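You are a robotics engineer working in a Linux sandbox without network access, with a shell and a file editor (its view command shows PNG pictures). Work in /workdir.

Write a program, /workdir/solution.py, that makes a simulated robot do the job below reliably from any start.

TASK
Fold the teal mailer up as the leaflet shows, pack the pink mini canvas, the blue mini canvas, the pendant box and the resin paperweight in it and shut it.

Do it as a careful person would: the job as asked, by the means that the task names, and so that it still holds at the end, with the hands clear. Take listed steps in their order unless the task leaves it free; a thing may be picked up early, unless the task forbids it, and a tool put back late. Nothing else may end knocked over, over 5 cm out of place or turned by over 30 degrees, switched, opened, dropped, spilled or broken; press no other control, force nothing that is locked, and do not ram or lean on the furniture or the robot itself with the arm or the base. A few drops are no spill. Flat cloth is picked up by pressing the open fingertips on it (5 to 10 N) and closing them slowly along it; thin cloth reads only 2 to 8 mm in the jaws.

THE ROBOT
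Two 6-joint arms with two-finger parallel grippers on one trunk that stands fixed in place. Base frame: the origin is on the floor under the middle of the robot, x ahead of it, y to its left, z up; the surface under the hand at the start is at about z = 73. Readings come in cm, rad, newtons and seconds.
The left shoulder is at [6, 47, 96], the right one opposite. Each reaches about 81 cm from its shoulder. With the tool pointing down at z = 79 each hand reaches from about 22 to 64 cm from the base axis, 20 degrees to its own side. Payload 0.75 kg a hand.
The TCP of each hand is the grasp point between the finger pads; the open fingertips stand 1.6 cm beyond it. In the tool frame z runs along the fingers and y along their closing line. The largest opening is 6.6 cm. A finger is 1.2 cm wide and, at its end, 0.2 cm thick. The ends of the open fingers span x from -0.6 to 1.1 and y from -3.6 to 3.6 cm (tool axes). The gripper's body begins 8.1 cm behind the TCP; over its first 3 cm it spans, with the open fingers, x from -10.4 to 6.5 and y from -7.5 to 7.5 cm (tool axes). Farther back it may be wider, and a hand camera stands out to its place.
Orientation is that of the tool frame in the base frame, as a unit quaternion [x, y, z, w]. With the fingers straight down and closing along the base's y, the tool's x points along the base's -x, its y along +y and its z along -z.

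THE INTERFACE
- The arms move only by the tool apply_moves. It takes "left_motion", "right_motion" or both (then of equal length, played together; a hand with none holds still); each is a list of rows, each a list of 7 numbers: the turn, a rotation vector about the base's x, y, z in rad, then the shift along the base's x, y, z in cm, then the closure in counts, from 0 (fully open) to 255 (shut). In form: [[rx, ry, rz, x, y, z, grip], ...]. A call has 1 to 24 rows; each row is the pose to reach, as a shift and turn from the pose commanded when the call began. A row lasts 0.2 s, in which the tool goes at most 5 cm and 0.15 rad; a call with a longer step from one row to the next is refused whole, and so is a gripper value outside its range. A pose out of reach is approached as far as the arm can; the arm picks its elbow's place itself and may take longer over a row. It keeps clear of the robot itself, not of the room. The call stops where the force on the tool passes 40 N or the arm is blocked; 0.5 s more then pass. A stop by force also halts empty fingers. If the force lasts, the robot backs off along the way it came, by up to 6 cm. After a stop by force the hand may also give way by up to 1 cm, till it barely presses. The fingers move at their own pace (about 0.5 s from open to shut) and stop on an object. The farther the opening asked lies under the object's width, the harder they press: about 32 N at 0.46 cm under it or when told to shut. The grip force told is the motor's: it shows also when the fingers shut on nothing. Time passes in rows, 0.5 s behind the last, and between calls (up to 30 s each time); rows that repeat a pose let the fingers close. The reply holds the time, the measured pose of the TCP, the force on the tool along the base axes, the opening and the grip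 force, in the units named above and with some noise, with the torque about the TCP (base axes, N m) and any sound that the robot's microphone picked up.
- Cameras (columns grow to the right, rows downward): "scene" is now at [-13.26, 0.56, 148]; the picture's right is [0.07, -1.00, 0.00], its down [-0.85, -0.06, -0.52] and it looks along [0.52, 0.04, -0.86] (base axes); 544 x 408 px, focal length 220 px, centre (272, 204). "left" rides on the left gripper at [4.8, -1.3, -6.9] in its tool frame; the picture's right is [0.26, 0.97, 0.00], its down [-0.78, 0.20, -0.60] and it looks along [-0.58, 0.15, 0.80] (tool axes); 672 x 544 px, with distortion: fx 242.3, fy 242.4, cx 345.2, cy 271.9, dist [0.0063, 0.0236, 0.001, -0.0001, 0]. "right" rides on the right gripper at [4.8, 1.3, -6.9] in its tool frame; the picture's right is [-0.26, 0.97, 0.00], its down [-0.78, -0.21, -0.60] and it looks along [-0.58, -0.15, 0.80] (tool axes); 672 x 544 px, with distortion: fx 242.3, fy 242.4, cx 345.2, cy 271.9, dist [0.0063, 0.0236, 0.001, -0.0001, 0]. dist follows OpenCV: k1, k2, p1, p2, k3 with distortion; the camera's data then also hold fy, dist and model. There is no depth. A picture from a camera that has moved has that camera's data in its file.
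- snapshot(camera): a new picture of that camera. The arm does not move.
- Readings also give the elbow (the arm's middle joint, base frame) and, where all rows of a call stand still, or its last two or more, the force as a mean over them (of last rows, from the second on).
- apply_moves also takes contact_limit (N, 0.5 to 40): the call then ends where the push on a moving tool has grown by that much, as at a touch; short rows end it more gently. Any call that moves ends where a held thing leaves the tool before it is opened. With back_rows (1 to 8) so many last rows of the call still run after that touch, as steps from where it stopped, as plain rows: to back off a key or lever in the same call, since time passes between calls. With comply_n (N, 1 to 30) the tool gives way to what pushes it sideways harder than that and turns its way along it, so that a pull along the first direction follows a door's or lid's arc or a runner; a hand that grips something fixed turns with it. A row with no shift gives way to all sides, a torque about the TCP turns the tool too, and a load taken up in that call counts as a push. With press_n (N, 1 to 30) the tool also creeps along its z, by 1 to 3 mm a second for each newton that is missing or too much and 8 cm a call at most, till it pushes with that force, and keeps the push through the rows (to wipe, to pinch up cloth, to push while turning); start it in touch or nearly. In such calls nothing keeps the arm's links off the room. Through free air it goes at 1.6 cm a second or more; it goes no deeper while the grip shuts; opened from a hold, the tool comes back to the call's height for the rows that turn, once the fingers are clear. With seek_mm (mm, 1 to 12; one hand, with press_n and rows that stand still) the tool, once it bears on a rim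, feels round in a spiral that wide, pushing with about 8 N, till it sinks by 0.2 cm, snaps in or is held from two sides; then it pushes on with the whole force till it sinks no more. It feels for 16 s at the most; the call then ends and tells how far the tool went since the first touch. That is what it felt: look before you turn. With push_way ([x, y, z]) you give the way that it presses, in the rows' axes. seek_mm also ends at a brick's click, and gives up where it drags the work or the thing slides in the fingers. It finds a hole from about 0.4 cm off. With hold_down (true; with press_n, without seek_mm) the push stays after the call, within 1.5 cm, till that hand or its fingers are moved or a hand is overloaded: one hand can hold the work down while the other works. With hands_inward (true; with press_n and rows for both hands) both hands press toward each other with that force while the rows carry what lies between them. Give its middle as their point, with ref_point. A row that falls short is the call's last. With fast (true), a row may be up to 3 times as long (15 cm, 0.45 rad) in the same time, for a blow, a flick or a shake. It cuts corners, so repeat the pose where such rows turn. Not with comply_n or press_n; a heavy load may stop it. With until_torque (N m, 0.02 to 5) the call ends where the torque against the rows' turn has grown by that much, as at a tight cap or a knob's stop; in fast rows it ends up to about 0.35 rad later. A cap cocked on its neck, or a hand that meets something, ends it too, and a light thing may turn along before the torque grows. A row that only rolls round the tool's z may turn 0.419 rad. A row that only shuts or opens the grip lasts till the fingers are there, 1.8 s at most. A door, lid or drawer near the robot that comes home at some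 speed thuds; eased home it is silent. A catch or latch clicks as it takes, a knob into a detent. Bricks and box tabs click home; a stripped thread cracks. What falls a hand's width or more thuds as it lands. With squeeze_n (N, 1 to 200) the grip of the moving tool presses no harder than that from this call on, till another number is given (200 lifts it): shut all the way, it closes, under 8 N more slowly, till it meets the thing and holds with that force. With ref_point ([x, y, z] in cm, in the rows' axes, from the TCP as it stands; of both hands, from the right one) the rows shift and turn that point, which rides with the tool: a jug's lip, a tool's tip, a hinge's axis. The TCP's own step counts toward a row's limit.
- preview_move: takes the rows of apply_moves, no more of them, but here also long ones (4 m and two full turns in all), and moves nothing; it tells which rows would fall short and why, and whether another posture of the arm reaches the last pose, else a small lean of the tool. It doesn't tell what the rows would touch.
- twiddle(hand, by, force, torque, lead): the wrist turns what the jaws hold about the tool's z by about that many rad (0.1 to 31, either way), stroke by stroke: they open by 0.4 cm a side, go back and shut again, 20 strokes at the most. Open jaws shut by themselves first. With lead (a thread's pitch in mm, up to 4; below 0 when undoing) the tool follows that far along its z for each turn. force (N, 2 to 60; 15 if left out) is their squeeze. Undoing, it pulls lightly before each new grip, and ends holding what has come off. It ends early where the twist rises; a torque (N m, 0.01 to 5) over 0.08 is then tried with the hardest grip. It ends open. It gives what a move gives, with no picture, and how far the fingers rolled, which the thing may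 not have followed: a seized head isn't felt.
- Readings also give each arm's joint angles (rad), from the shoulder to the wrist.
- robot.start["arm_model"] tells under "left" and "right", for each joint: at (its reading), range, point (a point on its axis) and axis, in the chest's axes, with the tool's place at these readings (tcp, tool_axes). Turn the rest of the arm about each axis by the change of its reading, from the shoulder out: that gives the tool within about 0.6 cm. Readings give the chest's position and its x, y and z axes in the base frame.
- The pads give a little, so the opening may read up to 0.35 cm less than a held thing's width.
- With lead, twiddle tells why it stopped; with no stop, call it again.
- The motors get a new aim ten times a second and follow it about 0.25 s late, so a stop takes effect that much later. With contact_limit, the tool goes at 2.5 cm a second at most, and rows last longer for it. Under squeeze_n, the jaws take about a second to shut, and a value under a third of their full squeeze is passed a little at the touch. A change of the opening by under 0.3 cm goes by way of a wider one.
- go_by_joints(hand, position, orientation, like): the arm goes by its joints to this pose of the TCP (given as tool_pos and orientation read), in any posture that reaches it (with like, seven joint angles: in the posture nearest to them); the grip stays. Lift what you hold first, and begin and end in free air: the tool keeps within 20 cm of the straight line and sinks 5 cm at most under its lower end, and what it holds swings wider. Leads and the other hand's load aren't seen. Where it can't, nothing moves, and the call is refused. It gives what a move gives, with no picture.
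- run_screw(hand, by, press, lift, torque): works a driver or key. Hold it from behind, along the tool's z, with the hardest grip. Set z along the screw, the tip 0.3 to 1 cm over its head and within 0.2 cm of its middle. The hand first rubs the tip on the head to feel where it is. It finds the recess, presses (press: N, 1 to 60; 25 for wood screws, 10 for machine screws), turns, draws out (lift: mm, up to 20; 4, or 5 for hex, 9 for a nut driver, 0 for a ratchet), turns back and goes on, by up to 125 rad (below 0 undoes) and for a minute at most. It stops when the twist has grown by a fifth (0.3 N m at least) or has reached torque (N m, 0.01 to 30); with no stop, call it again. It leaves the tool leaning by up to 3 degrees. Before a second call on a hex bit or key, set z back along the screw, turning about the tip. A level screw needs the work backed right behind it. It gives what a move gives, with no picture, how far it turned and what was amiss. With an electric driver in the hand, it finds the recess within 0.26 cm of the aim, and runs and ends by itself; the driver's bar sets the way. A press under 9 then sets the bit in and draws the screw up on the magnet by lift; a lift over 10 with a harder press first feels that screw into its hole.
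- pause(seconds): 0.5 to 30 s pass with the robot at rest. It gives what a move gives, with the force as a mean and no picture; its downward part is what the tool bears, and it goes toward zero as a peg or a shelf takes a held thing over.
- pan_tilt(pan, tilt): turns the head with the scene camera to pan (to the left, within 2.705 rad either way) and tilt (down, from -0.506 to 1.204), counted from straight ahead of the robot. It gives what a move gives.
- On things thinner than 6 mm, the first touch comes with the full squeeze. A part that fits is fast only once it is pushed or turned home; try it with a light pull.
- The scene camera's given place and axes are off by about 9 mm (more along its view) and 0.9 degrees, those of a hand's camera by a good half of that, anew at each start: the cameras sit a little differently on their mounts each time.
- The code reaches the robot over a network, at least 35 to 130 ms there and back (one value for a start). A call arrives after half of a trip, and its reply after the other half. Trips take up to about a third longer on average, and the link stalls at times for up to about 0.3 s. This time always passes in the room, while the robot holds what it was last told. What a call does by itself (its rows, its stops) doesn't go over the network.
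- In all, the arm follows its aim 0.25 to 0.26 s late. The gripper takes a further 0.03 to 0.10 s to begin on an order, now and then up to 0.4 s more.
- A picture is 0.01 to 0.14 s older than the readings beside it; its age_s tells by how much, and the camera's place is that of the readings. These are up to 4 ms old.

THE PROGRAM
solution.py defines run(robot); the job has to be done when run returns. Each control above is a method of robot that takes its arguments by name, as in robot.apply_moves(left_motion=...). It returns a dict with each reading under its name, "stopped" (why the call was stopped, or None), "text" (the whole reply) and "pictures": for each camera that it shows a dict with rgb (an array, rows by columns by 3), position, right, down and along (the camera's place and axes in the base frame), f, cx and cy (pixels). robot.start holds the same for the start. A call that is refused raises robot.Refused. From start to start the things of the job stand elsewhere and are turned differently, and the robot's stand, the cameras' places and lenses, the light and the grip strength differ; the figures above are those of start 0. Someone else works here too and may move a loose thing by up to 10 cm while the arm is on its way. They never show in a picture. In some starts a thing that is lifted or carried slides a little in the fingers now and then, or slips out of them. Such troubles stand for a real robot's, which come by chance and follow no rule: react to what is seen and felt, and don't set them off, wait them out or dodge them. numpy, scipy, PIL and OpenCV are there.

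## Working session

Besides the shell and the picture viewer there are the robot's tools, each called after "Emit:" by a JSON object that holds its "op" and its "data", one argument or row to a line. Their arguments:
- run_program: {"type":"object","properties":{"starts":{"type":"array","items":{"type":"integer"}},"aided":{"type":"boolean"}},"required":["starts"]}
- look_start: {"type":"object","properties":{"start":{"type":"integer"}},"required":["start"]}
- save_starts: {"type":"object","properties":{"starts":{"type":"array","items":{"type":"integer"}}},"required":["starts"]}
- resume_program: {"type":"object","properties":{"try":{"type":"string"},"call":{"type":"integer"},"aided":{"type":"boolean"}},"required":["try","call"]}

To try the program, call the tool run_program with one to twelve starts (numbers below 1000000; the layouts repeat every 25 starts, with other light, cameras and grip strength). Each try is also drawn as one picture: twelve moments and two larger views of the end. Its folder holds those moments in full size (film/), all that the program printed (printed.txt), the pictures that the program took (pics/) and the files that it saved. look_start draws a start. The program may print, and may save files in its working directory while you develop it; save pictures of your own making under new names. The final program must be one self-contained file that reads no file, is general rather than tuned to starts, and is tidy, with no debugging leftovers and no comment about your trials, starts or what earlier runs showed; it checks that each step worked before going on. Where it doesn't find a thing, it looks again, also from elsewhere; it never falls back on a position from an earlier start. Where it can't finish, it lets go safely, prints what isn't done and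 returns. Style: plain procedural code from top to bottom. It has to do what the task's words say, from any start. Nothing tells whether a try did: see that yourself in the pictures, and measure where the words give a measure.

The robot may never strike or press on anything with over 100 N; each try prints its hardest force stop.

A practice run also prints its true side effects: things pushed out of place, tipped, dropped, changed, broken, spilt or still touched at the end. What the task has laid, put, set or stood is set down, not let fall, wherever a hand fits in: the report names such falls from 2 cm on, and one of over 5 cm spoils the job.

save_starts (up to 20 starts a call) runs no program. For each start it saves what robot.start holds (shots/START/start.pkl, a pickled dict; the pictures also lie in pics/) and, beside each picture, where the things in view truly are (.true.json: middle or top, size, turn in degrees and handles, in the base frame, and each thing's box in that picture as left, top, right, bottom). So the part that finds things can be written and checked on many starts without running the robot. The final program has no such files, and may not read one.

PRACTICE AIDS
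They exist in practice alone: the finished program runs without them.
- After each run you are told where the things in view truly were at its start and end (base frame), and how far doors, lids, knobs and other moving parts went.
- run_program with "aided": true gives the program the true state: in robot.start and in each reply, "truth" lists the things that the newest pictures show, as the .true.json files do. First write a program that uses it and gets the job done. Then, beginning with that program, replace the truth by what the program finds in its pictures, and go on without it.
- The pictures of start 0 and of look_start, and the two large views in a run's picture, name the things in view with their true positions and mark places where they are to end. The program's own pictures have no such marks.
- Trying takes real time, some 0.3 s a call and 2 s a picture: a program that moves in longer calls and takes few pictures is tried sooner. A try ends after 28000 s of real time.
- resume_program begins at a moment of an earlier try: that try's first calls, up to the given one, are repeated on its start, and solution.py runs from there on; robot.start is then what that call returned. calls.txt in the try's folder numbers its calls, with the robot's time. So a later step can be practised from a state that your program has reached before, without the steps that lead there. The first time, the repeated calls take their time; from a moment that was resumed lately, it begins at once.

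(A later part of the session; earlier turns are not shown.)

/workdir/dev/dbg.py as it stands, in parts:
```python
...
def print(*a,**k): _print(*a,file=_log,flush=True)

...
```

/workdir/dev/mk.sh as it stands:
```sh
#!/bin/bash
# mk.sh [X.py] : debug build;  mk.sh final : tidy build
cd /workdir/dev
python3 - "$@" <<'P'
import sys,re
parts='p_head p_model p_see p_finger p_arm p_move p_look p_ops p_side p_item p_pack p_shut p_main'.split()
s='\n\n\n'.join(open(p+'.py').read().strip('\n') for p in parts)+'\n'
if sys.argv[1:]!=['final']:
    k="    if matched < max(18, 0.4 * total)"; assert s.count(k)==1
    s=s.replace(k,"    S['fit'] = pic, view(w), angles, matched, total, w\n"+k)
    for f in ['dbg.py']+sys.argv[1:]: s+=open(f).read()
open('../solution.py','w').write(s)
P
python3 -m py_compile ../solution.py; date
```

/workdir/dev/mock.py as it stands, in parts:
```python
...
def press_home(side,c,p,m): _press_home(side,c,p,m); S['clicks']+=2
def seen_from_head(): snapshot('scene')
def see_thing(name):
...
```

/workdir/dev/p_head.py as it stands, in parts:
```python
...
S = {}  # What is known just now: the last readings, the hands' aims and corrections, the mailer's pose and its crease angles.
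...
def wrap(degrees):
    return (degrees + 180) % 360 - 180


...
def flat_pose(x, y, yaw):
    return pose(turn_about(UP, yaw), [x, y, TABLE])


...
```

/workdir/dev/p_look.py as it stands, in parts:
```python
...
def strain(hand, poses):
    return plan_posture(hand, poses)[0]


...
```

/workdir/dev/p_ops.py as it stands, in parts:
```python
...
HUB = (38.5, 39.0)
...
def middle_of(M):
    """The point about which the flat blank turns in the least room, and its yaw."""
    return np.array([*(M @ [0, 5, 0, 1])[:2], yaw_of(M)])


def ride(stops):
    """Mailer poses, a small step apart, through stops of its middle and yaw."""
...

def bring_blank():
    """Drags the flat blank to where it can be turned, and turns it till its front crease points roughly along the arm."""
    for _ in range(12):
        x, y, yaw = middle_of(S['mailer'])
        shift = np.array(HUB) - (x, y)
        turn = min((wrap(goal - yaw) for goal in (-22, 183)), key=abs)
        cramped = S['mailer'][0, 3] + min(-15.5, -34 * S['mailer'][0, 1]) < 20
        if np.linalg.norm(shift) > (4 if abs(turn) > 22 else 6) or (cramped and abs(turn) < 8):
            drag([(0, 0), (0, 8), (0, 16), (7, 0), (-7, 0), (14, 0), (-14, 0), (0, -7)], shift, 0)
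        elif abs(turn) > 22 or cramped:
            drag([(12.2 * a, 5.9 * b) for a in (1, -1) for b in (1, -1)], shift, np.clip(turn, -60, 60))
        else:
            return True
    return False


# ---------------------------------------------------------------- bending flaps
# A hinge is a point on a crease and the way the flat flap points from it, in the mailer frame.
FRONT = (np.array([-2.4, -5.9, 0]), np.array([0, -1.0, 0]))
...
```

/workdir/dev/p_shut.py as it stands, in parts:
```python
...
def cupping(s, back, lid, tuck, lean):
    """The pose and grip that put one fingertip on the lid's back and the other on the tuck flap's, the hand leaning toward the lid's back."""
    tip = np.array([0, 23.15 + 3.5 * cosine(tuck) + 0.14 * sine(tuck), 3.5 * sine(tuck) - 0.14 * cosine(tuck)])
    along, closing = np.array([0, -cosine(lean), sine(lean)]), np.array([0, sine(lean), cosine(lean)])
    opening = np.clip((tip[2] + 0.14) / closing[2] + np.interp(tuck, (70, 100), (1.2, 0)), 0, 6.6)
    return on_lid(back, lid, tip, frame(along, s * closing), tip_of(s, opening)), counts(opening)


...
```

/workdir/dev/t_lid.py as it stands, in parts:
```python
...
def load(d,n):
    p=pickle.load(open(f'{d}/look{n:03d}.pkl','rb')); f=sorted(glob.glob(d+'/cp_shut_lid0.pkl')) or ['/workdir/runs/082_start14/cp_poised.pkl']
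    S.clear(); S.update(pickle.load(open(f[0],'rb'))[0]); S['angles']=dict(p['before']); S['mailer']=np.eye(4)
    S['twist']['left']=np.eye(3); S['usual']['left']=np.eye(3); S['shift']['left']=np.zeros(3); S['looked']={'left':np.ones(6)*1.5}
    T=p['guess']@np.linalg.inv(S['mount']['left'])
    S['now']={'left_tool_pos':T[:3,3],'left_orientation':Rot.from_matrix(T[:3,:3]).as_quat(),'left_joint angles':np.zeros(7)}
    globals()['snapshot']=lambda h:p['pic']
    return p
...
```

```bash
cd /workdir; for s in 57:close_side_L0 64:close_side_R0 51:fold_wing_L0 70:fold_wing_R0; do echo "=== $s"; dev/seg.sh 091_start${s%%:*} ${s##*:} 200 settle 2>&1 | sed -E 's/(bear|fear)[LR]=[0-9]+ ?//g' | cut -c1-190 | head -42; done; cat dev/seg.sh
```

```text
=== 57:close_side_L0
CHECKPOINT close_side_L0 296 t 650.5
> 296 station 40.5 28.5 -129 2
> 296 carry
> 296 take_flap_front 1
> 296 come_to 81
 297 t656 travel<come_to l [-2.2 -6.7 8.2] e0.6 F[-7 4 4] w4.52 | [42.2, 28.2] y88 t0 back86 bearL78 fearL79 fearR90 front86 innerR95 outerL31 topR84
298 look39 l ok 61/83 err [-0.01 0.45] -0.3 front86(86) tw[0.6 0.9 -0 ] sh[-0 -0 0] 0.2s
 square hand -0.3 head 0.1 err [-0.03 0.41]
< 299 come_to -> True t656 wall1038 M[42.17 28.61] 88 
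 300 t658 take_flap<carry l [-2.3 -5.7 3.2] e0.4 F[5 -1 5] w4.52 | [42.2, 28.2] y88 t0 back86 bearL78 fearL79 fearR90 front86 innerR95 outerL31 outerR90 topR84
 303 t662 pinch<take_flap l [-2.4 -6 3.3] e0.2 F[11 -5 0] w0.20 | [42.1, 28.3] y88 t1 back86 bearL78 fearL79 fearR90 front86 innerR95 outerL31 outerR90 topR84
< 303 take_flap_front -> True t662 wall1044 M[42.17 28.61] 88 
 304 t667 slide<carry l [5.4 4.8 3.8] e1.1 F[12 -5 -7] w0.18 | [40.7, 28.4] y-129 t1 back86 bearL78 fearL79 fearR90 front86 innerR95 outerL31 outerR90 topR84
 305 t668 bend<leave_flap l [-2.4 -6.2 3.7] e0.9 F[-11 4 2] w0.18 | [40.4, 28.6] y-130 t2 back86 bearL78 fearL79 fearR90 front86 innerR95 outerL31 outerR90 topR84
 306 t670 unpinch<leave_flap l [-2.4 -6.2 3.7] e1.0 F[-3 2 0] w4.46 | [40.4, 28.6] y-130 t0 back86 bearL78 fearL79 fearR90 front86 innerR95 outerL31 outerR90 topR84
 307 t671 leave_flap<leave_front l [-2.2 -5.9 9.3] e0.6 F[10 -6 -4] w4.46 | [40.4, 28.6] y-130 t0 back86 bearL78 fearL79 fearR90 front86 innerR95 outerL31 topR84
308 look40 l ok 76/92 err [0.02 0.06] -0.0 tw[1.8 0.5 -0.2] sh[0 -0 0] 0.1s
< 308 carry -> None t671 wall1064 M[40.42 28.66] -130 
< 308 station -> True t671 wall1064 M[40.42 28.66] -130 
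> 308 come_to
 309 t675 travel<come_to l [-13 -0.2 10.5] e0.6 F[-13 -2 2] w6.57 | [40.4, 28.6] y-130 t0 back86 bearL78 fearL79 front86 outerL31 topR84
310 look41 l ok 129/202 err [-0.08 -0.16] -0.9 front88(86) back85(86) outerL30(31) tw[0.9 1.4 0.6] sh[0 0 -0.2] 2.1s
 square hand -0.9 head -0.2 err [0.02 -0.23]
< 311 come_to -> True t675 wall1076 M[40.42 28.37] -130 
> 311 hold_lid_R
 314 t694 travel<hold_lid r [17.5 6.8 16.1] e0.5 F[3 2 5] w6.61 | [40.4, 28.6] y-130 t0 bearL78 bearR90 fearL79 front86 outerL31 topR84
316 look42 r ok 112/226 err [0.03 -0.23] -0.4 lid3(1) back86 tw[5.2 -1.8 4.2] sh[-0.6 0.1 1.2] 1.9s
 317 t698 hold_lid<close_side r [9.1 6.4 12.3] e0.5 F[-6 -16 6] w6.61 | [41.8, 30.6] y-125 t0 bearL78 bearR90 fearL79 outerL31 outerR90 topR84
 320 t702 pinch<hold_lid r [8.9 6.4 12.6] e0.2 F[0 -2 -6] w0.00 | [41.8, 30.5] y-125 t0 bearL78 bearR90 fearL79 outerL31 outerR90 topR84
< 320 hold_lid_R -> False t702 wall1107 M[40.43 28.37] -130 
 321 t703 unpinch<leave_lid r [8.8 6.3 13 ] e0.3 F[4 8 -7] w6.55 | [41.8, 30.5] y-125 t0 bearL78 bearR90 fearL79 outerL31 outerR90 topR84
 322 t705 leave_lid<close_side r [21.5 6.4 24.5] e0.9 F[4 13 -6] w6.55 | [41.8, 30.5] y-125 t0 back86 bearL78 fearL79 front86 outerL31
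323 look43 l ok 124/180 err [0.06 -0.31] -0.3 lid1(0) back85(86) tw[-0.5 0.1 -0.1] sh[-0 -0 -0] 1.8s
## 323 close_side_L -> False t705 wall1115 M[41.86 30.19] -125 back85 bearL74 bearR90 fearL72 fearR90 front88 innerR98 outerL30 outerR90 topR82
## true back86 bearL78 bearR90 fearL79 fearR90 front86 innerR95 outerL31 outerR90 topR84
=== 64:close_side_R0
CHECKPOINT close_side_R0 245 t 566.5
> 245 station 41 28 90 2
< 245 station -> True t566 wall880 M[41.07 28.99] 90 
> 245 come_to
 246 t572 travel<come_to l [12.9 0.1 11.3] e0.5 F[3 -0 2] w6.59 | [41.0, 28.6] y91 t0 back74 bearL76 fearL82 front84 outerR22
247 look31 l ok 159/208 err [-0.51 0.24] -0.4 front86(84) back73(74) outerR21(22) tw[1.6 0.7 0.5] sh[0 0 0.1] 0.4s
 square hand -0.4 head 0.4 err [-0.37 0.22]
< 248 come_to -> True t572 wall889 M[40.63 28.82] 91 
> 248 hold_lid_L
 249 t578 travel<hold_lid r [-17.1 10.2 14.6] e1.4 F[-6 -12 4] w6.59 | [41.0, 28.6] y91 t0 bearL76 bearR80 fearR75 outerR22
252 look32 r ok 200/258 err [-0.38 0.23] 0.2 lid2 back72 tw[-3.4 -0.8 2.6] sh[1.6 -1.1 0.3] 0.3s
 253 t582 hold_lid<close_side r [-9.3 9.6 12.2] e0.4 F[-6 -13 6] w6.59 | [41.0, 28.6] y91 t0 bearL76 bearR80 fearR75 outerR22
 255 t584 pinch<hold_lid r [-8.8 9.7 12.1] e0.3 F[5 15 -3] w0.22 | [40.9, 28.6] y91 t0 bearL76 bearR80 fearR75 outerR22
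< 255 hold_lid_L -> True t584 wall900 M[40.62 28.83] 91 
 256 t586 lean_lid<close_side r [-8.8 5.6 12.4] e0.2 F[-11 -16 7] w0.22 | [41.3, 29.2] y91 t2 bearL75 bearR80 fearR75 lid5 outerR22
257 look33 l FAIL 77/204 err [-0.68 -0.37] 0.2 lid8(5) back83 outerR26(22) tw[-0.4 -0.6 0.3] sh[-0 0 -0.1] 1.6s
 258 t589 unpinch<leave_lid r [-8.9 5.5 12.2] e0.1 F[-7 -8 5] w6.59 | [41.5, 29.0] y91 t0 bearL76 bearR80 fearR75 outerR22
 259 t590 leave_lid<close_side r [-21.3 5.1 23.3] e0.6 F[8 12 -5] w6.59 | [41.5, 29.0] y91 t0 bearR80 fearR75 front84 outerR22
260 look34 l ok 153/207 err [-0.32 0.02] 0.5 lid1(1) back81 tw[1 -0.3 0.8] sh[-0 -0 -0] 0.3s
## 260 close_side_R -> False t590 wall913 M[41.18 29.02] 91 back81 bearL72 bearR81 fearL84 fearR72 front86 outerL29 outerR21
## true back74 bearL76 bearR80 fearL82 fearR75 front84 outerL31 outerR22
=== 51:fold_wing_L0
CHECKPOINT fold_wing_L0 459 t 979.2
> 459 station 43 25 -88 2
> 459 carry
> 459 take_flap_front 1
> 459 come_to 81
 460 t985 travel<come_to l [-2.2 -6 8.9] e0.7 F[-11 5 3] w4.50 | [39.0, 27.6] y99 t0 back85 bearL90 fearR90 front86 innerL99 innerR100 outerL90 topL80 topR79
461 look62 l ok 30/47 err [-0.39 0.78] -1.1 front85(86) tw[-0.8 -2.1 -0.9] sh[0.1 -0 0.1] 1.5s
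 square hand -1.1 head -1.4 err [-0.38 0.8 ]
< 462 come_to -> True t985 wall1621 M[38.62 28.4 ] 98 
 463 t988 take_flap<carry l [-2.2 -6.1 3.2] e0.3 F[2 -1 4] w4.50 | [39.0, 27.6] y99 t0 back85 bearL90 fearL90 fearR90 front86 innerL99 innerR100 outerL90 topL80 topR79
 465 t990 pinch<take_flap l [-2.5 -6.2 2.9] e0.2 F[0 0 -1] w0.18 | [38.8, 27.5] y99 t0 back85 bearL90 fearL90 fearR90 front86 innerL99 innerR100 outerL90 topL80 topR79
< 465 take_flap_front -> True t990 wall1626 M[38.62 28.4 ] 98 
 467 t997 slide<carry l [-1 1.7 3.5] e0.8 F[-7 6 7] w0.21 | [43.0, 24.7, 74.1] y-88 t6 back85 bearL90 fearL90 fearR90 front87 innerL99 innerR100 outerL90 topL80 topR79
 468 t998 bend<leave_flap l [-2.2 -5.9 3.5] e0.8 F[-10 5 6] w0.21 | [43.1, 24.6, 74.0] y-87 t5 back85 bearL90 fearL90 fearR90 front89 innerL99 innerR100 outerL90 topL80 topR79
 469 t999 unpinch<leave_flap l [-2.3 -6.1 3.3] e0.8 F[-9 5 3] w4.50 | [43.2, 24.8] y-87 t0 back85 bearL90 fearL90 fearR90 front89 innerL99 innerR100 outerL90 topL80 topR79
 470 t1000 leave_flap<leave_front l [-2.5 -6.2 9.1] e0.2 F[11 -6 -6] w4.50 | [43.2, 24.8] y-87 t0 back85 bearL90 fearL90 fearR90 front89 innerL99 outerL90 topL80 topR79
471 look63 l ok 38/45 err [0.42 0.7 ] -0.8 tw[-1 1.5 0.1] sh[-0 -0 -0.1] 0.2s
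< 471 carry -> None t1000 wall1647 M[43.62 25.5 ] -88 
< 471 station -> True t1000 wall1647 M[43.62 25.5 ] -88 
> 471 pin_down
 472 t1006 travel<pin_down r [20.1 -9.4 12.7] e1.6 F[-6 -13 2] w0.00 | [43.2, 24.8] y-87 t0 back85 bearL90 fearL90 fearR90 front89 innerL99 outerL90 topL80 topR79
 473 t1007 pin_down<fold_wing r [13 -5.3 10.2] e0.4 F[-6 -11 5] w0.00 | [43.2, 24.8] y-87 t0 fearL90 fearR90 front89 innerL99 innerR100 outerL90 outerR90 topL80 topR79 wingR87
474 look64 r ok 113/151 err [0.42 0.7 ] -0.8 tw[5 0.4 0 ] sh[1 0.1 0.1] 0.2s
 475 t1009 pin_down<fold_wing r [8 -2 8.2] e0.4 F[-7 -15 6] w0.00 | [43.2, 24.8] y-87 t0 fearL90 fearR90 front89 innerL99 innerR100 outerL90 outerR90 topL80 topR79 wingR87
 477 t1011 pin_down<fold_wing r [7 -1.6 6.6] e3.1 F[-9 -16 18] w0.00 | [43.3, 25.2] y-87 t0 fearL90 fearR90 front89 innerL99 innerR101 outerL90 outerR90 topL80 topR78 wingR87
< 477 pin_down -> True t1011 wall1662 M[43.62 25.5 ] -88 
> 477 crease_flap_wingL_wingL 153 100 24
> 477 come_to
 478 t1013 travel<come_to l [-1.7 -6.5 29.5] e0.4 F[3 -1 -8] w4.50 | [43.3, 25.3] y-87 t0 back85 fearR90 front89 innerR101 outerR90 topL80 topR78 tuck-5 wingR87
 joints 479 left [-18 16 0 92 -123 -84 50] -> [-17 16 0 93 -123 -84 50] t 1012.8 1016.9
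 480 t1018 travel<come_to l [-16.7 7.1 15.2] e0.7 F[-12 -5 2] w6.60 | [43.3, 25.3] y-87 t0 back85 fearR90 front89 innerR101 outerR90 topL80 topR79 wingR87
481 look65 l ok 134/193 err [-1.5 -1.68] -5.0 lid-6(-0) wingL2(-0) tw[-0.4 -6.8 1.5] sh[0 0 0.3] 1.4s
 square hand -5.0 head 0.9 err [0.06 -2.26]
< 482 come_to -> True t1018 wall1682 M[43.36 23.04] -88 
 483 t1022 crease_flap<fold_wing l [-11.5 7.8 12.6] e0.2 F[2 1 4] w4.50 | [43.3, 25.3] y-87 t0 bearR90 fearR90 front89 innerR101 outerR90 topL80 topR79 wingR87
 484 t1023 pinch<crease_flap l [-11.5 7.8 12.6] e0.2 F[6 3 1] w0.18 | [43.3, 25.3] y-86 t0 bearR90 fearR90 front89 innerR101 lid-2 outerR90 topL80 topR79 wingR87
 TEXT 485 ["left hand out of reach, approached as far as the arm can: row 18 (row 18: the arm can't take that pose from this posture; short by 0.6 cm and 0.052 rad)"]
 485 t1027 crease_flap<fold_wing l [-11.3 6.3 14.3] e18.2 F[13 9 0] w0.21 | [42.5, 25.5] y-82 t2 bearR91 fearR90 front89 innerR100 lid-3 outerR90 topR79 tuck-5 wingL66 wingR87
 TEXT 487 ["left hand out of reach, approached as far as the arm can: row 1 (row 1: the arm can't take that pose from this posture; short by 0.7 cm and 0.087 rad)"]
 487 t1052 crease_flap<fold_wing l [-11 6.1 14.4] e6.9 F[3 11 4] w0.21 | [42.7, 25.3] y-81 t2 bearR90 fearR90 front89 innerR95 lid-3 outerR90 topR85 tuck-5 wingL67 wingR87
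 488 t1054 unpinch<crease_flap l [-9.8 5.6 14.3] e1.4 F[-1 1 0] w4.03 | [42.7, 25.3] y-81 t1 bearR90 fearR90 front89 innerR95 outerR90 topR85 tuck-5 wingL50 wingR87
 TEXT 489 ["left hand out of reach, approached as far as the arm can: row 1 (row 1: the arm can't take that pose from this posture; short by 2.1 cm and 0.122 rad)"]
=== 70:fold_wing_R0
CHECKPOINT fold_wing_R0 398 t 818.1
> 398 station 39 27 97 2
> 398 carry
> 398 take_flap_front 1
> 398 come_to 81
 400 t826 travel<come_to l [-2.6 -6.6 8.8] e0.4 F[2 -0 7] w4.45 | [41.1, 28.4] y-126 t0 back86 bearL90 fearL90 front84 innerL99 innerR93 outerL90 topL80 topR86
401 look51 l ok 43/49 err [0.03 -0.29] -2.2 front83(84) tw[0.7 -0.6 -0.1] sh[-0 -0 0.1] 0.2s
 square hand -2.2 head -1.4 err [0.08 -0.25]
< 402 come_to -> True t826 wall1415 M[41.18 28.15] -128 
 403 t827 take_flap<carry l [-2.2 -6.3 3.2] e0.3 F[-5 2 4] w4.45 | [41.1, 28.4] y-126 t0 back86 bearL90 bearR90 fearL90 front84 innerL99 outerL90 outerR90 topL80 topR86
 406 t830 pinch<take_flap l [-2.3 -6.1 3.3] e0.3 F[-14 3 18] w0.19 | [41.4, 28.3] y-126 t0 back86 bearL90 bearR90 fearL90 front84 innerL99 outerL90 outerR90 topL80 topR86
< 406 take_flap_front -> True t830 wall1421 M[41.18 28.15] -128 
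 407 t835 slide<carry l [-1.1 5.4 3.2] e0.9 F[-11 11 14] w0.19 | [39.5, 26.8] y101 t2 back86 bearL90 bearR90 fearL90 front84 innerL99 outerL90 outerR90 topL80 topR86
 408 t836 bend<leave_flap l [-2.6 -6.3 3.2] e0.6 F[12 -5 4] w0.19 | [39.5, 26.8] y101 t0 back86 bearL90 bearR90 fearL90 front84 innerL99 outerL90 outerR90 topL80 topR86
 409 t837 unpinch<leave_flap l [-2.6 -6.4 3.2] e0.6 F[10 -5 -2] w4.51 | [39.5, 26.8] y101 t0 back86 bearL90 bearR90 fearL90 front84 innerL99 outerL90 outerR90 topL80 topR86
 410 t838 leave_flap<leave_front l [-2.2 -6.1 8.2] e1.0 F[0 -0 -7] w4.51 | [39.5, 26.8] y101 t0 back86 bearL90 bearR90 fearL90 front84 innerL99 outerL90 outerR90 topL80 topR86
411 look52 l ok 38/53 err [0.28 0.49] -1.5 tw[0.6 -2.2 0.3] sh[-0 -0 0.1] 0.3s
< 411 carry -> None t838 wall1438 M[39.78 27.29] 99 
< 411 station -> True t838 wall1438 M[39.78 27.29] 99 
> 411 hold_lid_L
 415 t856 travel<hold_lid r [-17.3 6.6 16.1] e0.6 F[-3 -4 3] w6.59 | [39.5, 26.8] y101 t0 back86 bearL90 fearL90 front84 innerL99 outerL90 topL80 topR86
418 look53 r ok 145/180 err [0.28 0.48] -1.5 back83 lid5(1) tw[-0.6 -0.4 1.7] sh[-1.2 0.6 -1 ] 0.3s
 419 t859 hold_lid<fold_wing r [-9.2 7.1 12.5] e0.4 F[-10 -13 5] w6.59 | [39.5, 26.8] y101 t0 bearL90 fearL90 front84 innerL99 outerL90 topL80 topR86
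 422 t862 pinch<hold_lid r [-9 6.8 12.7] e0.1 F[9 16 -3] w0.22 | [39.6, 26.7] y101 t0 back86 bearL90 fearL90 front84 innerL99 outerL90 topL80
< 422 hold_lid_L -> True t862 wall1468 M[39.78 27.28] 99 
> 422 crease_flap_wingR_wingR 150 100 24
> 422 come_to
 424 t870 travel<come_to l [16.1 6.9 17.1] e1.2 F[3 3 6] w6.59 | [39.4, 26.6] y101 t1 back86 bearL90 fearL90 innerL99 outerL90 topL80
425 look54 l ok 155/187 err [-0.19 -0.51] -0.4 lid4(0) wingR-1(-1) tw[1.7 1 0.8] sh[0 0.1 0.1] 0.3s
 square hand -0.4 head -1.3 err [-0.4 -0.61]
< 426 come_to -> True t870 wall1491 M[39 25.99] 100 
 427 t872 crease_flap<fold_wing l [11.6 7.1 12.6] e0.3 F[4 1 6] w4.51 | [39.4, 26.6] y101 t1 bearL90 bearR90 innerL99 outerL90 topL80 topR86
 430 t875 pinch<crease_flap l [11.4 6.9 13 ] e0.4 F[-1 2 -9] w0.19 | [39.4, 26.8] y101 t2 bearL90 bearR90 innerL99 outerL90 topL80 topR86
 432 t884 crease_flap<fold_wing l [6.8 5 12.7] e0.9 F[17 -6 -3] w0.00 | [36.7, 27.7] y117 t2 back86 bearL90 bearR90 innerR93 topL80 topR86 tuck-3 wingL-15 wingR89
 STOP 434 stopped in row 1 (left hand): the held thing left the tool; the commanded pose is now the measured one
 434 t909 crease_flap<fold_wing l [6.8 5.1 12.9] e10.9 F[2 -1 1] w0.00 | [35.8, 27.7] y120 t2 back86 bearL90 innerR93 outerR90 topL80 topR86 tuck-2 wingL-19 wingR71
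 435 t910 unpinch<crease_flap l [6.8 5 12.9] e0.0 F[2 1 -0] w4.00 | [35.8, 27.7] y120 t2 back86 bearL90 innerR93 outerR90 topL80 topR86 tuck-2 wingL-18 wingR71
 436 t912 crease_flap<fold_wing l [7 -0.9 16.7] e0.6 F[-19 5 0] w4.00 | [37.8, 27.3] y108 t1 back86 bearL90 innerL99 outerL90 topL80 topR86 tuck-2 wingL-6 wingR71
< 436 crease_flap_wingR_wingR -> False t912 wall1582 M[39 25.99] 100 
 437 t914 unpinch<leave_lid r [-7.6 6.6 13.2] e0.1 F[-6 -7 1] w6.56 | [37.7, 27.2] y108 t0 back86 bearL90 innerL99 outerL90 topL80 topR86 wingL-6 wingR71
 438 t916 leave_lid<fold_wing r [-20.2 6.4 24.2] e0.4 F[11 12 -3] w6.56 | [37.7, 27.2] y108 t0 bearR90 fearR90 front84 innerR93 outerR90 topR86 wingL-6 wingR71
 439 t921 travel<park r [-68.2 21.8 30.1] e1.8 F[10 2 4] w6.56 | [37.7, 27.2] y108 t0 back86 bearR90 fearR90 front84 innerR93 outerR90 topR86 wingR71
#!/bin/bash
# seg.sh RUN CHECKPOINT [width] [grep -v]: the log from a checkpoint to the end of that step
awk -v c="CHECKPOINT $2 " 'index($0,c)==1{p=1} p{print} p&&/^## true/{exit}' /workdir/runs/$1/log.txt | grep -v -E "${4:-^$}" | sed -E 's/, 73\.[0-9]\]/]/; s/\. / /g; s/\.\]/]/g; s/  +/ /g; s/\[ /[/g; s/(bear|fear|inner|outer|top|wing)([LR])=/\1\2/g; s/(back|front|lid|tuck)=/\1/g' | cut -c1-${3:-200}
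```

```bash
cd /workdir/dev; cat > t_in.py <<'E'
exec(open('/workdir/dev/off.py').read())
import glob
for d in sorted(glob.glob('/workdir/runs/091_start*')):
    try: st,_,tr=pickle.load(open(d+'/cp_shut_lid0.pkl','rb'))
    except: continue
    m=tr['teal mailer']; M=np.linalg.inv(flat_pose(*m['centre'][:2],m['yaw'])); o=d[-7:]
    for n in ('pink mini canvas','blue mini canvas','pendant box','resin paperweight'):
        e=tr[n]; o+=f" | {(M@[*e['centre'],1])[:3].round(1)} top{e['foot_top_z'][1]-73:.1f} t{e['tilt']:.0f}"
    print(o)
st,_,tr=pickle.load(open('/workdir/runs/091_start74/cp_shut_lid1.pkl','rb')); S.update(st)
back,lid,tuck=90,15,58
stops=[(back, lid, tuck - 10, 25), (back, lid, 80, 30), (back, lid + 6, 108, 33), (back, lid + 8, 128, 28),(90, max(lid + 12, 24), 128, 28), (90, 72, 128, 28)]
for p in ((43,34,-26),(41.5,28.9,-46),(38,30,-30),(46,30,-45),(44,40,-10),(40,26,-20),(36,36,-40)):
    S['mailer']=flat_pose(*p); print(p,[round(strain('left',[cupping(s,*x)[0] for x in stops]),2) for s in (1,-1)])
E
python3 t_in.py; sed -i "s/^def seen_from_head/def see_lid(): snapshot('left'); S['angles'].update(lid=90,tuck=90); return True\ndef seen_from_head/" mock.py; (V="drag lid_is_shut" timeout 100 python3 mock.py 3 7 &  V="drag" timeout 100 python3 mock.py 14 1; wait) 2>&1 | tail -30
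```

```text
start51 | [-3.1  0.4  1.1] top1.9 t0 | [3.3 1.  1.1] top1.9 t0 | [-3.1  0.2  2.8] top3.7 t0 | [3.4 1.  2.8] top3.7 t0
start55 | [-2.9  1.3  1.1] top1.9 t0 | [3.4 0.8 1.1] top1.9 t0 | [-3.2  0.3  2.8] top3.7 t0 | [ 3.3 -0.1  2.8] top3.7 t0
start57 | [-3.9 -0.4  1.1] top1.9 t0 | [3.4 0.1 1.1] top1.9 t0 | [-3.3 -0.5  2.8] top3.7 t0 | [3.4 0.1 2.8] top3.7 t0
start58 | [-2.9 -1.   1.1] top1.9 t0 | [ 3.2 -1.1  1.1] top1.9 t0 | [-3.2 -0.3  2.8] top3.7 t0 | [ 3.1 -0.5  2.8] top3.7 t0
start59 | [-3.8  0.5  1.1] top1.9 t0 | [ 3.3 -0.4  1.1] top1.9 t0 | [-3.2  0.2  2.8] top3.7 t0 | [ 3.1 -0.3  2.8] top3.7 t0
start60 | [-3.4 -0.2  1.1] top1.9 t0 | [ 3.3 -0.5  1.1] top1.9 t0 | [-3.4 -0.1  2.8] top3.7 t0 | [ 3.1 -0.2  2.8] top3.7 t0
start62 | [-3.   0.5  1.1] top1.9 t0 | [3.4 0.2 1.1] top1.9 t0 | [-3.2  0.2  2.8] top3.7 t0 | [ 3.1 -0.6  2.8] top3.7 t0
start63 | [-3.2  0.   1.1] top1.9 t0 | [ 3.3 -1.7  1.1] top1.9 t0 | [-3.4  0.2  2.8] top3.7 t0 | [ 3.1 -2.   2.8] top3.7 t0
start64 | [-3.5  1.   1.1] top1.9 t0 | [3.3 0.3 1.1] top1.9 t0 | [-3.3 -0.   2.8] top3.7 t0 | [ 3.5 -0.8  2.8] top3.7 t0
start70 | [-2.9  0.2  1.1] top1.9 t0 | [3.5 0.8 1.1] top1.9 t0 | [-3.   0.5  2.8] top3.7 t0 | [3.5 0.2 2.8] top3.7 t0
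start74 | [-3.1 -1.7  1.1] top1.9 t0 | [ 3.5 -1.1  1.1] top1.9 t0 | [-3.4 -0.3  2.8] top3.7 t0 | [ 3.2 -1.1  2.8] top3.7 t0
(43, 34, -26) [np.float64(8.98), np.float64(0.08)]
(41.5, 28.9, -46) [np.float64(13.76), np.float64(0.08)]
(38, 30, -30) [np.float64(11.05), np.float64(0.08)]
(46, 30, -45) [np.float64(11.75), np.float64(0.08)]
(44, 40, -10) [np.float64(11.18), np.float64(0.07)]
(40, 26, -20) [np.float64(4.03), np.float64(0.07)]
(36, 36, -40) [np.float64(6.69), np.float64(0.09)]
The mailer is folded, packed and shut.
14 t 941 calls 532 pics 101 swings 2 bad []
drag [0]  31 [36.87 34.27] -19
The mailer is folded, packed and shut.
1 t 1046 calls 609 pics 108 swings 2 bad []
```

```bash
cd /workdir; for d in runs/091_start* runs/087_start*; do echo "$d: $(sed -n '1,/> [0-9]* scoop_up_front/p' $d/log.txt | grep -E '^< [0-9]+ (drag|find_mailer -> True t[0-9]{1,2} wall[0-9]{1,2} )' | sed -E 's/.*M\[ ?([0-9]+)[.0-9]* +([0-9]+)[.0-9 ]*\] (-?[0-9]+).*/(\1,\2,\3)/' | uniq | tr '\n' ' ')"; done
```

```text
runs/091_start51: (39,14,-19) (37,34,-24) (36,34,-25) 
runs/091_start53: (47,30,-29) (34,34,-33) 
runs/091_start55: (42,24,-74) (35,35,-83) (42,39,-56) (35,36,-57) (38,34,-28) 
runs/091_start57: (32,34,-112) (33,39,-116) (37,45,-173) 
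runs/091_start58: (54,25,64) (44,35,66) (41,29,46) (42,31,47) (42,35,48) (37,28,24) (39,32,25) (36,32,-2) 
runs/091_start59: (46,36,45) (42,35,43) (40,30,0) (38,33,-1) 
runs/091_start60: (32,32,-107) (32,38,-113) (33,37,-140) (33,38,-141) (35,41,-142) (39,44,-171) 
runs/091_start62: (49,30,2) (37,34,-3) 
runs/091_start63: (39,25,-83) (35,35,-90) (41,38,-65) (35,36,-66) (38,33,-25) 
runs/091_start64: (38,31,-27) 
runs/091_start70: (26,26,-114) (32,37,-112) (41,41,-152) (36,43,-150) (38,42,-161) 
runs/091_start74: (38,20,-56) (34,37,-62) (37,34,-29) 
runs/087_start25: (43,16,52) (42,37,62) (43,32,13) (40,33,11) (40,32,-11) 
runs/087_start27: (39,0,46) (43,29,60) (43,34,61) (43,31,23) (41,28,3) (39,33,1) (38,32,-11) 
runs/087_start29: (35,28,-129) (35,35,-132) (35,42,-135) (37,41,-153) (38,42,-163) (37,43,-159) 
runs/087_start31: (44,20,-19) (38,30,-23) 
runs/087_start36: (41,14,0) (38,35,-1) (39,36,1) (38,34,-22) 
runs/087_start40: (35,25,-114) (33,41,-121) (39,44,-176) 
runs/087_start41: (30,33,-142) (33,40,-145) (39,44,-176) 
runs/087_start42: (39,16,-73) (33,38,-78) (41,37,-49) (35,35,-51) (38,33,-25) 
runs/087_start43: (46,25,127) (42,42,134) (37,46,162) (38,45,167) 
runs/087_start44: (38,28,-121) (35,39,-124) (41,43,-170) (37,43,-169) 
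runs/087_start47: (34,42,-136) (39,44,-177) 
runs/087_start48: (41,35,-70) (36,36,-75) (37,35,-39) 
```

```bash
cd /workdir/dev; (V="drag lid_is_shut fold_front" timeout 30 python3 -u mock.py 3 > /tmp/m3.txt 2>&1 & V="drag lid_is_shut fold_front" timeout 30 python3 -u mock.py 7 > /tmp/m7.txt 2>&1; wait); cat /tmp/m3.txt /tmp/m7.txt
```

```text
drag [0]  28 [36.08 34.63] -29
drag [0]  43 [36.08 34.63] -29
drag [0]  59 [36.08 34.63] -29
drag [0]  74 [36.08 34.63] -29
drag [0]  90 [36.08 34.63] -29
drag [0]  105 [36.08 34.63] -29
drag [0]  121 [36.08 34.63] -29
drag [0]  136 [36.08 34.63] -29
drag [0]  152 [36.08 34.63] -29
drag [0]  167 [36.08 34.63] -29
drag [0]  183 [36.08 34.63] -29
drag [0]  198 [36.08 34.63] -29
drag [0]  214 [36.08 34.63] -29
drag [0]  229 [36.08 34.63] -29
drag [0]  245 [36.08 34.63] -29
drag [0]  260 [36.08 34.63] -29
drag [0]  276 [36.08 34.63] -29
drag [0]  291 [36.08 34.63] -29
drag [0]  307 [36.08 34.63] -29
drag [0]  322 [36.08 34.63] -29
drag [0]  338 [36.08 34.63] -29
drag [0]  353 [36.08 34.63] -29
drag [0]  369 [36.08 34.63] -29
drag [0]  384 [36.08 34.63] -29
drag [0]  400 [36.08 34.63] -29
drag [0]  415 [36.08 34.63] -29
drag [0]  431 [36.08 34.63] -29
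drag [0]  446 [36.08 34.63] -29
drag [0]  462 [36.08 34.63] -29
drag [0]  477 [36.08 34.63] -29
drag [0]  493 [36.08 34.63] -29
drag [0]  508 [36.08 34.63] -29
drag [0]  524 [36.08 34.63] -29
drag [0]  539 [36.08 34.63] -29
drag [0]  555 [36.08 34.63] -29
drag [0]  570 [36.08 34.63] -29
drag [0]  586 [36.08 34.63] -29
drag [0]  601 [36.08 34.63] -29
drag [0]  617 [36.08 34.63] -29
drag [0]  632 [36.08 34.63] -29
drag [0]  648 [36.08 34.63] -29
drag [0]  663 [36.08 34.63] -29
drag [0]  27 [33.86 40.87] -112
drag [np.float64(-60.0)]  50 [37.8  43.95] -172
fold_front [] True 126 [37.8  43.95] -172
lid_is_shut [-1] True 985 [43.29 32.74] -28
The mailer is folded, packed and shut.
7 t 992 calls 573 pics 108 swings 2 bad []
```

```bash
cd /workdir/dev; python3 - <<'E'
s=open('p_ops.py').read()
i=s.index('def bring_blank'); j=s.index('# ---------------------------------------------------------------- bending flaps')
s=s[:i]+'''def bring_blank():
    """Drags the flat blank to where it can be turned, and turns it till its front crease points roughly along the arm.
    In front of that crease there must be room for the hand to lean, clear of the robot's body."""
    for _ in range(12):
        x, y, yaw = middle_of(S['mailer'])
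        turn = min((wrap(goal - yaw) for goal in (-22, 183)), key=abs)
        cramped = abs(turn) <= 22 and S['mailer'][0, 3] - max(15.5, 34 * S['mailer'][0, 1]) < 20
        shift = np.array(HUB) + (3 * cramped, 0) - (x, y)
        if np.linalg.norm(shift) > (4 if abs(turn) > 22 else 6) or (cramped and abs(turn) < 9):
            drag([(0, 0), (0, 8), (0, 16), (7, 0), (-7, 0), (14, 0), (-14, 0), (0, -7)], shift, 0)
        elif abs(turn) > 22 or cramped:
            drag([(12.2 * a, 5.9 * b) for a in (1, -1) for b in (1, -1)], shift, np.clip(turn, -60, 60))
        else:
            return True
    return False


'''+s[j:]
open('p_ops.py','w').write(s)
E
cat > t_bring.py <<'E'
exec(open('/workdir/dev/off.py').read())
rng=np.random.default_rng(1); n=[0]
def drag(spots,shift,turn):
    n[0]+=1; a=middle_of(S['mailer']); e=rng.normal(size=3)*[1.2,1.2,3]+(rng.normal(size=3)*[2,2,0] if turn else 0)
    S['mailer']=ride([a,a+[*shift,turn*rng.uniform(.5,1)]+e])[-1]
out=[]
for k in range(2000):
    S['mailer']=flat_pose(rng.uniform(26,55),rng.uniform(0,40),rng.uniform(-180,180)); n[0]=0; out.append((bring_blank(),n[0]))
out=np.array(out); print(out[:,0].mean(),np.bincount(out[:,1]))
E
python3 t_bring.py; (V="drag lid_is_shut fold_front" timeout 30 python3 -u mock.py 3 > /tmp/m3.txt 2>&1 & V="drag lid_is_shut fold_front" timeout 30 python3 -u mock.py 23 > /tmp/m7.txt 2>&1; wait); cat /tmp/m3.txt /tmp/m7.txt; cat p_item.py; sed -n '/^def see_lid/,$p' p_shut.py
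```

```text
1.0 [ 16 383 742 572 207  68  11   1]
drag [0]  28 [36.08 34.63] -29
drag [0]  44 [39.08 34.63] -29
fold_front [] True 119 [39.08 34.63] -29
lid_is_shut [-1] True 1069 [43.29 32.74] -28
The mailer is folded, packed and shut.
3 t 1076 calls 627 pics 111 swings 4 bad []
drag [0]  27 [33.83 37.21] -69
drag [np.float64(47.0)]  47 [36.63 34.36] -22
fold_front [] True 123 [36.63 34.36] -22
lid_is_shut [-1] True 1057 [43.29 32.74] -28
The mailer is folded, packed and shut.
23 t 1064 calls 622 pics 111 swings 2 bad []


# ---------------------------------------------------------------- finding the things to pack
# name -> width, length, height
THINGS = {'pink canvas': (5, 7, 1.6), 'blue canvas': (5, 7, 1.6), 'pendant box': (4.6, 4.6, 1.8), 'paperweight': (4.8, 4.8, 1.8)}
BOARD = 1.1


def colour_of(name, pic):
    """How well each pixel has the colour that marks a thing, from 0 to 1."""
    white = channels(pic)['white']
    r, g, b = np.moveaxis(white / (white.sum(2, keepdims=True) + 0.15), 2, 0)
    lit = np.clip((white.max(2) - 0.2) * 8, 0, 1)

    def above(value, low, span):
        return np.clip((value - low) / span, 0, 1)

    if name == 'pink canvas':
        return lit * above(r - g, 0.04, 0.1) * above(b - g + 0.12 * (r - g), -0.01, 0.03) * above(r - b, 0.0, 0.03)
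    if name == 'blue canvas':
        return lit * above(b - r, 0.022, 0.055) * above(b - g - 0.2 * (g - r), 0.0, 0.022) * above(g - r, -0.003, 0.012)
    redness = (r - g) / np.maximum(r - b, 0.05)
    if name == 'pendant box':
        return above(white[..., 0], 0.5, 0.15) * above(r - b, 0.09, 0.05) * above(redness, 0.34, 0.05) * above(-redness, -0.59, 0.05)
    return lit * above(r - b, 0.04, 0.08) * above(redness, 0.57, 0.05) * above(-redness, -0.98, 0.1)


def spot_thing(name, pic, cam, centre, span, top):
    """The middle of the place that has most of a thing's colour, within a span of a centre, and how much it has."""
    xs, ys = (middle + np.arange(-half, half + 0.01, 0.25) for middle, half in zip(centre, span))
    grid = np.stack(np.broadcast_arrays(xs[:, None], ys, top), -1)
    uv = project(pic, cam, grid)
    marks = sample(colour_of(name, pic).astype(np.float32), uv) * in_picture(pic, uv, 2)
    disc = cv2.getStructuringElement(cv2.MORPH_ELLIPSE, (25, 25)).astype(np.float32)
    ring = np.pad(disc, 10) - 0.7 * (cv2.getStructuringElement(cv2.MORPH_ELLIPSE, (45, 45)) - cv2.dilate(np.pad(disc, 10), np.ones((7, 7))))
    score = cv2.GaussianBlur(cv2.filter2D(marks.astype(np.float32), -1, ring / disc.sum()), (0, 0), 2)
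    return grid[np.unravel_index(score.argmax(), score.shape)], score.max()


def rim_of(name):
    """Points round a thing's top face, and their outward normals."""
    width, length, _ = THINGS[name]
    if name == 'paperweight':
        normals = np.array([(cosine(a), sine(a), 0) for a in range(0, 360, 8)])
        return normals * width / 2, normals
    along = np.linspace(-0.44, 0.44, 12)
    points = [(s * width / 2, f * length, 0) for s in (-1, 1) for f in along] + [(f * width, s * length / 2, 0) for s in (-1, 1) for f in along]
    return np.array(points), np.repeat([(-1, 0, 0), (1, 0, 0), (0, -1, 0), (0, 1, 0)], 12, 0).astype(float)


def fit_thing(name, pic, cam, near, deep=0.0, yaw=0.0, trust=0.0):
    """The pose of a thing's top face that best matches its outline in a picture, and how well it does (0 to 1).
    deep is the doubt about its height; trust is the weight of the yaw expected."""
    points, normals = rim_of(name)
    white, marks = channels(pic)['white'], colour_of(name, pic).astype(np.float32)
    sight = unit(near - cam[:3, 3])

    def score(trials, reach):
        c, s = np.cos(trials[:, 3:4]), np.sin(trials[:, 3:4])

        def turned(rim):
            return np.stack([c * rim[:, 0] - s * rim[:, 1], s * rim[:, 0] + c * rim[:, 1], c * rim[:, 2]], -1)

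        out = turned(normals)
        rim = turned(points) + (near + trials[:, :3] * (1, 1, 0) + trials[:, 2:3] * sight / sight[2])[:, None]
        rim[..., 2] -= THINGS[name][2] * (np.sum((cam[:3, 3] - rim) * out, -1) > 0)
        inner, outer = (sample(white, project(pic, cam, rim + d * out)) for d in (-reach, reach))
        step = np.clip(np.abs(inner - outer).max(2) / 0.12, 0, 1) * (np.minimum(inner.max(2), outer.max(2)) > 0.25)
        step -= 0.6 * sum(sample(marks, project(pic, cam, rim + d * out)) for d in (0.4, 0.9))
        step = np.where(in_picture(pic, project(pic, cam, rim), 3), step, 0.5)
        return step.mean(1) - 0.04 * np.sum(trials[:, :2] ** 2, 1) - 0.02 * trials[:, 2] ** 2 - trust * np.sin(trials[:, 3] - np.radians(yaw)) ** 2

    def grid(*axes):
        return np.array(np.meshgrid(*axes)).reshape(4, -1).T

    turns = [0] if name == 'paperweight' else np.radians(np.arange(0, 90 if name == 'pendant box' else 180, 6))
    trials = grid(*[np.arange(-1.2, 1.21, 0.3)] * 2, [-deep, 0, deep], turns)
    best = trials[score(trials, 0.25).argmax()]
    for size, reach in ((0.12, 0.16), (0.06, 0.1), (0.04, 0.08)):
        steps = np.arange(-2, 3) * size
        trials = best + grid(steps, steps, 3 * steps * deep, steps / 4 * (len(turns) > 1))
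        scores = score(trials, reach)
        best = trials[scores >= scores.max() - 0.01].mean(0)
    return pose(turn_about(UP, np.degrees(best[3])), near + best[:3] * (1, 1, 0) + best[2] * sight / sight[2]), scores.max()
def see_lid():
    """Finds out whether the lid is shut, hangs on its tuck flap or stands open. Tells whether the mailer was recognised."""
    pic, before, T = snapshot('left'), S['mailer'], true_pose('left')

    def view(w):
        return np.linalg.inv(before @ nudge([0, 0, *w[:3], 0])) @ pose(T[:3, :3] @ cv2.Rodrigues(w[3:6])[0], T[:3, 3] + w[6:]) @ S['mount']['left']

    slack = np.array([0.07, 1.8, 1.8, 0.055, 0.055, 0.055, 0.5, 0.5, 0.45])
    fits = [seek_in_view(pic, view, slack, {**S['angles'], 'lid': lid, 'tuck': tuck}, {'lid': 6}) for lid, tuck in ((90, 90), (55, 45), (30, 58), (12, 58))]
    _, angles, matched, total = min(fits, key=lambda fit: silhouette_miss(pic, view(fit[0]), fit[1]))
    if matched > max(40, 0.55 * total):
        S['angles'] = angles
    return matched > max(40, 0.55 * total)


def lid_is_shut(s):
    """Presses the lid for a while, takes the hand off and looks at it from the front, or else from above."""
    if apart(true_pose('left'), on_top(s, 91, 88, 6.6)[0]) < 2.5:
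        move('left', *[aim_of('left')] * 12, **pressing(11))
        wait(14)
    lift_off('left', 8, grip=0)
    S['angles'].update(back=90, lid=20, tuck=60)
    travel('left', at([0, -14, 16], frame([0, 1, -0.9], [s, 0, 0]), tip_of()), TABLE + 22)
    seen = see_lid() or (travel('left', overview(), TABLE + 22) and see_lid())
    if not seen or angle_of('lid') < 84:
        see_mailer({'lid': 12 if seen else 78, 'tuck': 24})
    return angle_of('lid') >= 84


def shut_lid():
    """Pinches lid and tuck flap together to a wedge, leads the flap in behind the front wall, then presses the lid home."""
    def stops():
        back, lid, tuck = angle_of('back'), angle_of('lid'), angle_of('tuck')
        return [(back, lid, tuck - 10, 25), (back, lid, 80, 30), (back, lid + 6, 108, 33), (back, lid + 8, 128, 28),
                (90, max(lid + 12, 24), 128, 28), (90, 72, 128, 28)]

    def way(s):
        return [cupping(s, *stop)[0] for stop in stops()]

    def poised(back):
        T = way(s)[0]
        return shifted(T, -back * T[:3, 2])

    if not station(43, 34, -26, 10 if strain('left', way(better_way_round(way))) < 1.2 else 4):
        return False
    s = better_way_round(way)
    if not come_to(lambda: [poised(5)] + way(s), {'tuck': 6, 'lid': 4}):
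        return False
    move('left', poised(1.5), grip=cupping(s, *stops()[0])[1])
    look('left', {'tuck': 4, 'lid': 3}, 0.8)
    settle('left', poised(0.3), 0.15)
    if follows([cupping(s, *stop) for stop in stops()[:1] + stepwise(stops(), 5)]):
        release = [(72, 28, 3.4), (73, 45, 3.4), (75, 58, 4), (78, 70, 5.2), (81, 80, 6.6), (96, 88, 6.6)]
        follows([on_top(s, *stop) for stop in stepwise(release, 4)])
    return lid_is_shut(s)


def press_lid():
    """Presses down a lid whose tuck flap is already in."""
    s = better_way_round(lambda s: [on_top(s, lid, 88, 6.6)[0] for lid in (50, 96)])
    if travel('left', on_top(s, 50, 88, 6.6)[0], TABLE + 17, grip=0):
        follows([on_top(s, lid, 88, 6.6) for lid in range(50, 97, 2)])
    return lid_is_shut(s)


def close_mailer():
    """Shuts the lid from wherever it stands. If it hangs half down, its flap has missed, and it is first taken back up."""
    if angle_of('lid') > 64:
        return press_lid()
    if angle_of('lid') > 40:
        crease_flap('tuck', (-6.3, 25.2), [-60, -75], 'lid', -15, 5, 2)
        see_mailer({'lid': 48, 'tuck': 24})
    return angle_of('lid') <= 40 and (angle_of('tuck') > 36 or fold_tuck()) and shut_lid()
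```

```bash
cd /workdir/dev; sed -i 's/on_top(s, 91, 88, 6.6)\[0\]) < 2.5:/on_top(s, 96, 88, 6.6)[0]) < 3:/' p_shut.py; python3 - <<'E'
s=open('p_shut.py').read()
a='''    if matched > max(40, 0.55 * total):
        S['angles'] = angles
    return matched > max(40, 0.55 * total)
'''
assert a in s
open('p_shut.py','w').write(s.replace(a,'''    if matched < max(40, 0.55 * total):
        return False
    S['angles'] = angles
    return True
'''))
E
timeout 30 python3 -u mock.py 0; ./mk.sh final; cp ../solution.py final_B.py; grep -n "open(\|pickle\|print(" ../solution.py
```

```text
The mailer is folded, packed and shut.
0 t 1095 calls 628 pics 111 swings 2 bad []
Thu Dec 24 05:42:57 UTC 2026
1899:        print('A move was refused:', refusal)
1901:    print('Not done: ' + ', '.join(step[0] for step in steps) if steps else 'The mailer is folded, packed and shut.')
```

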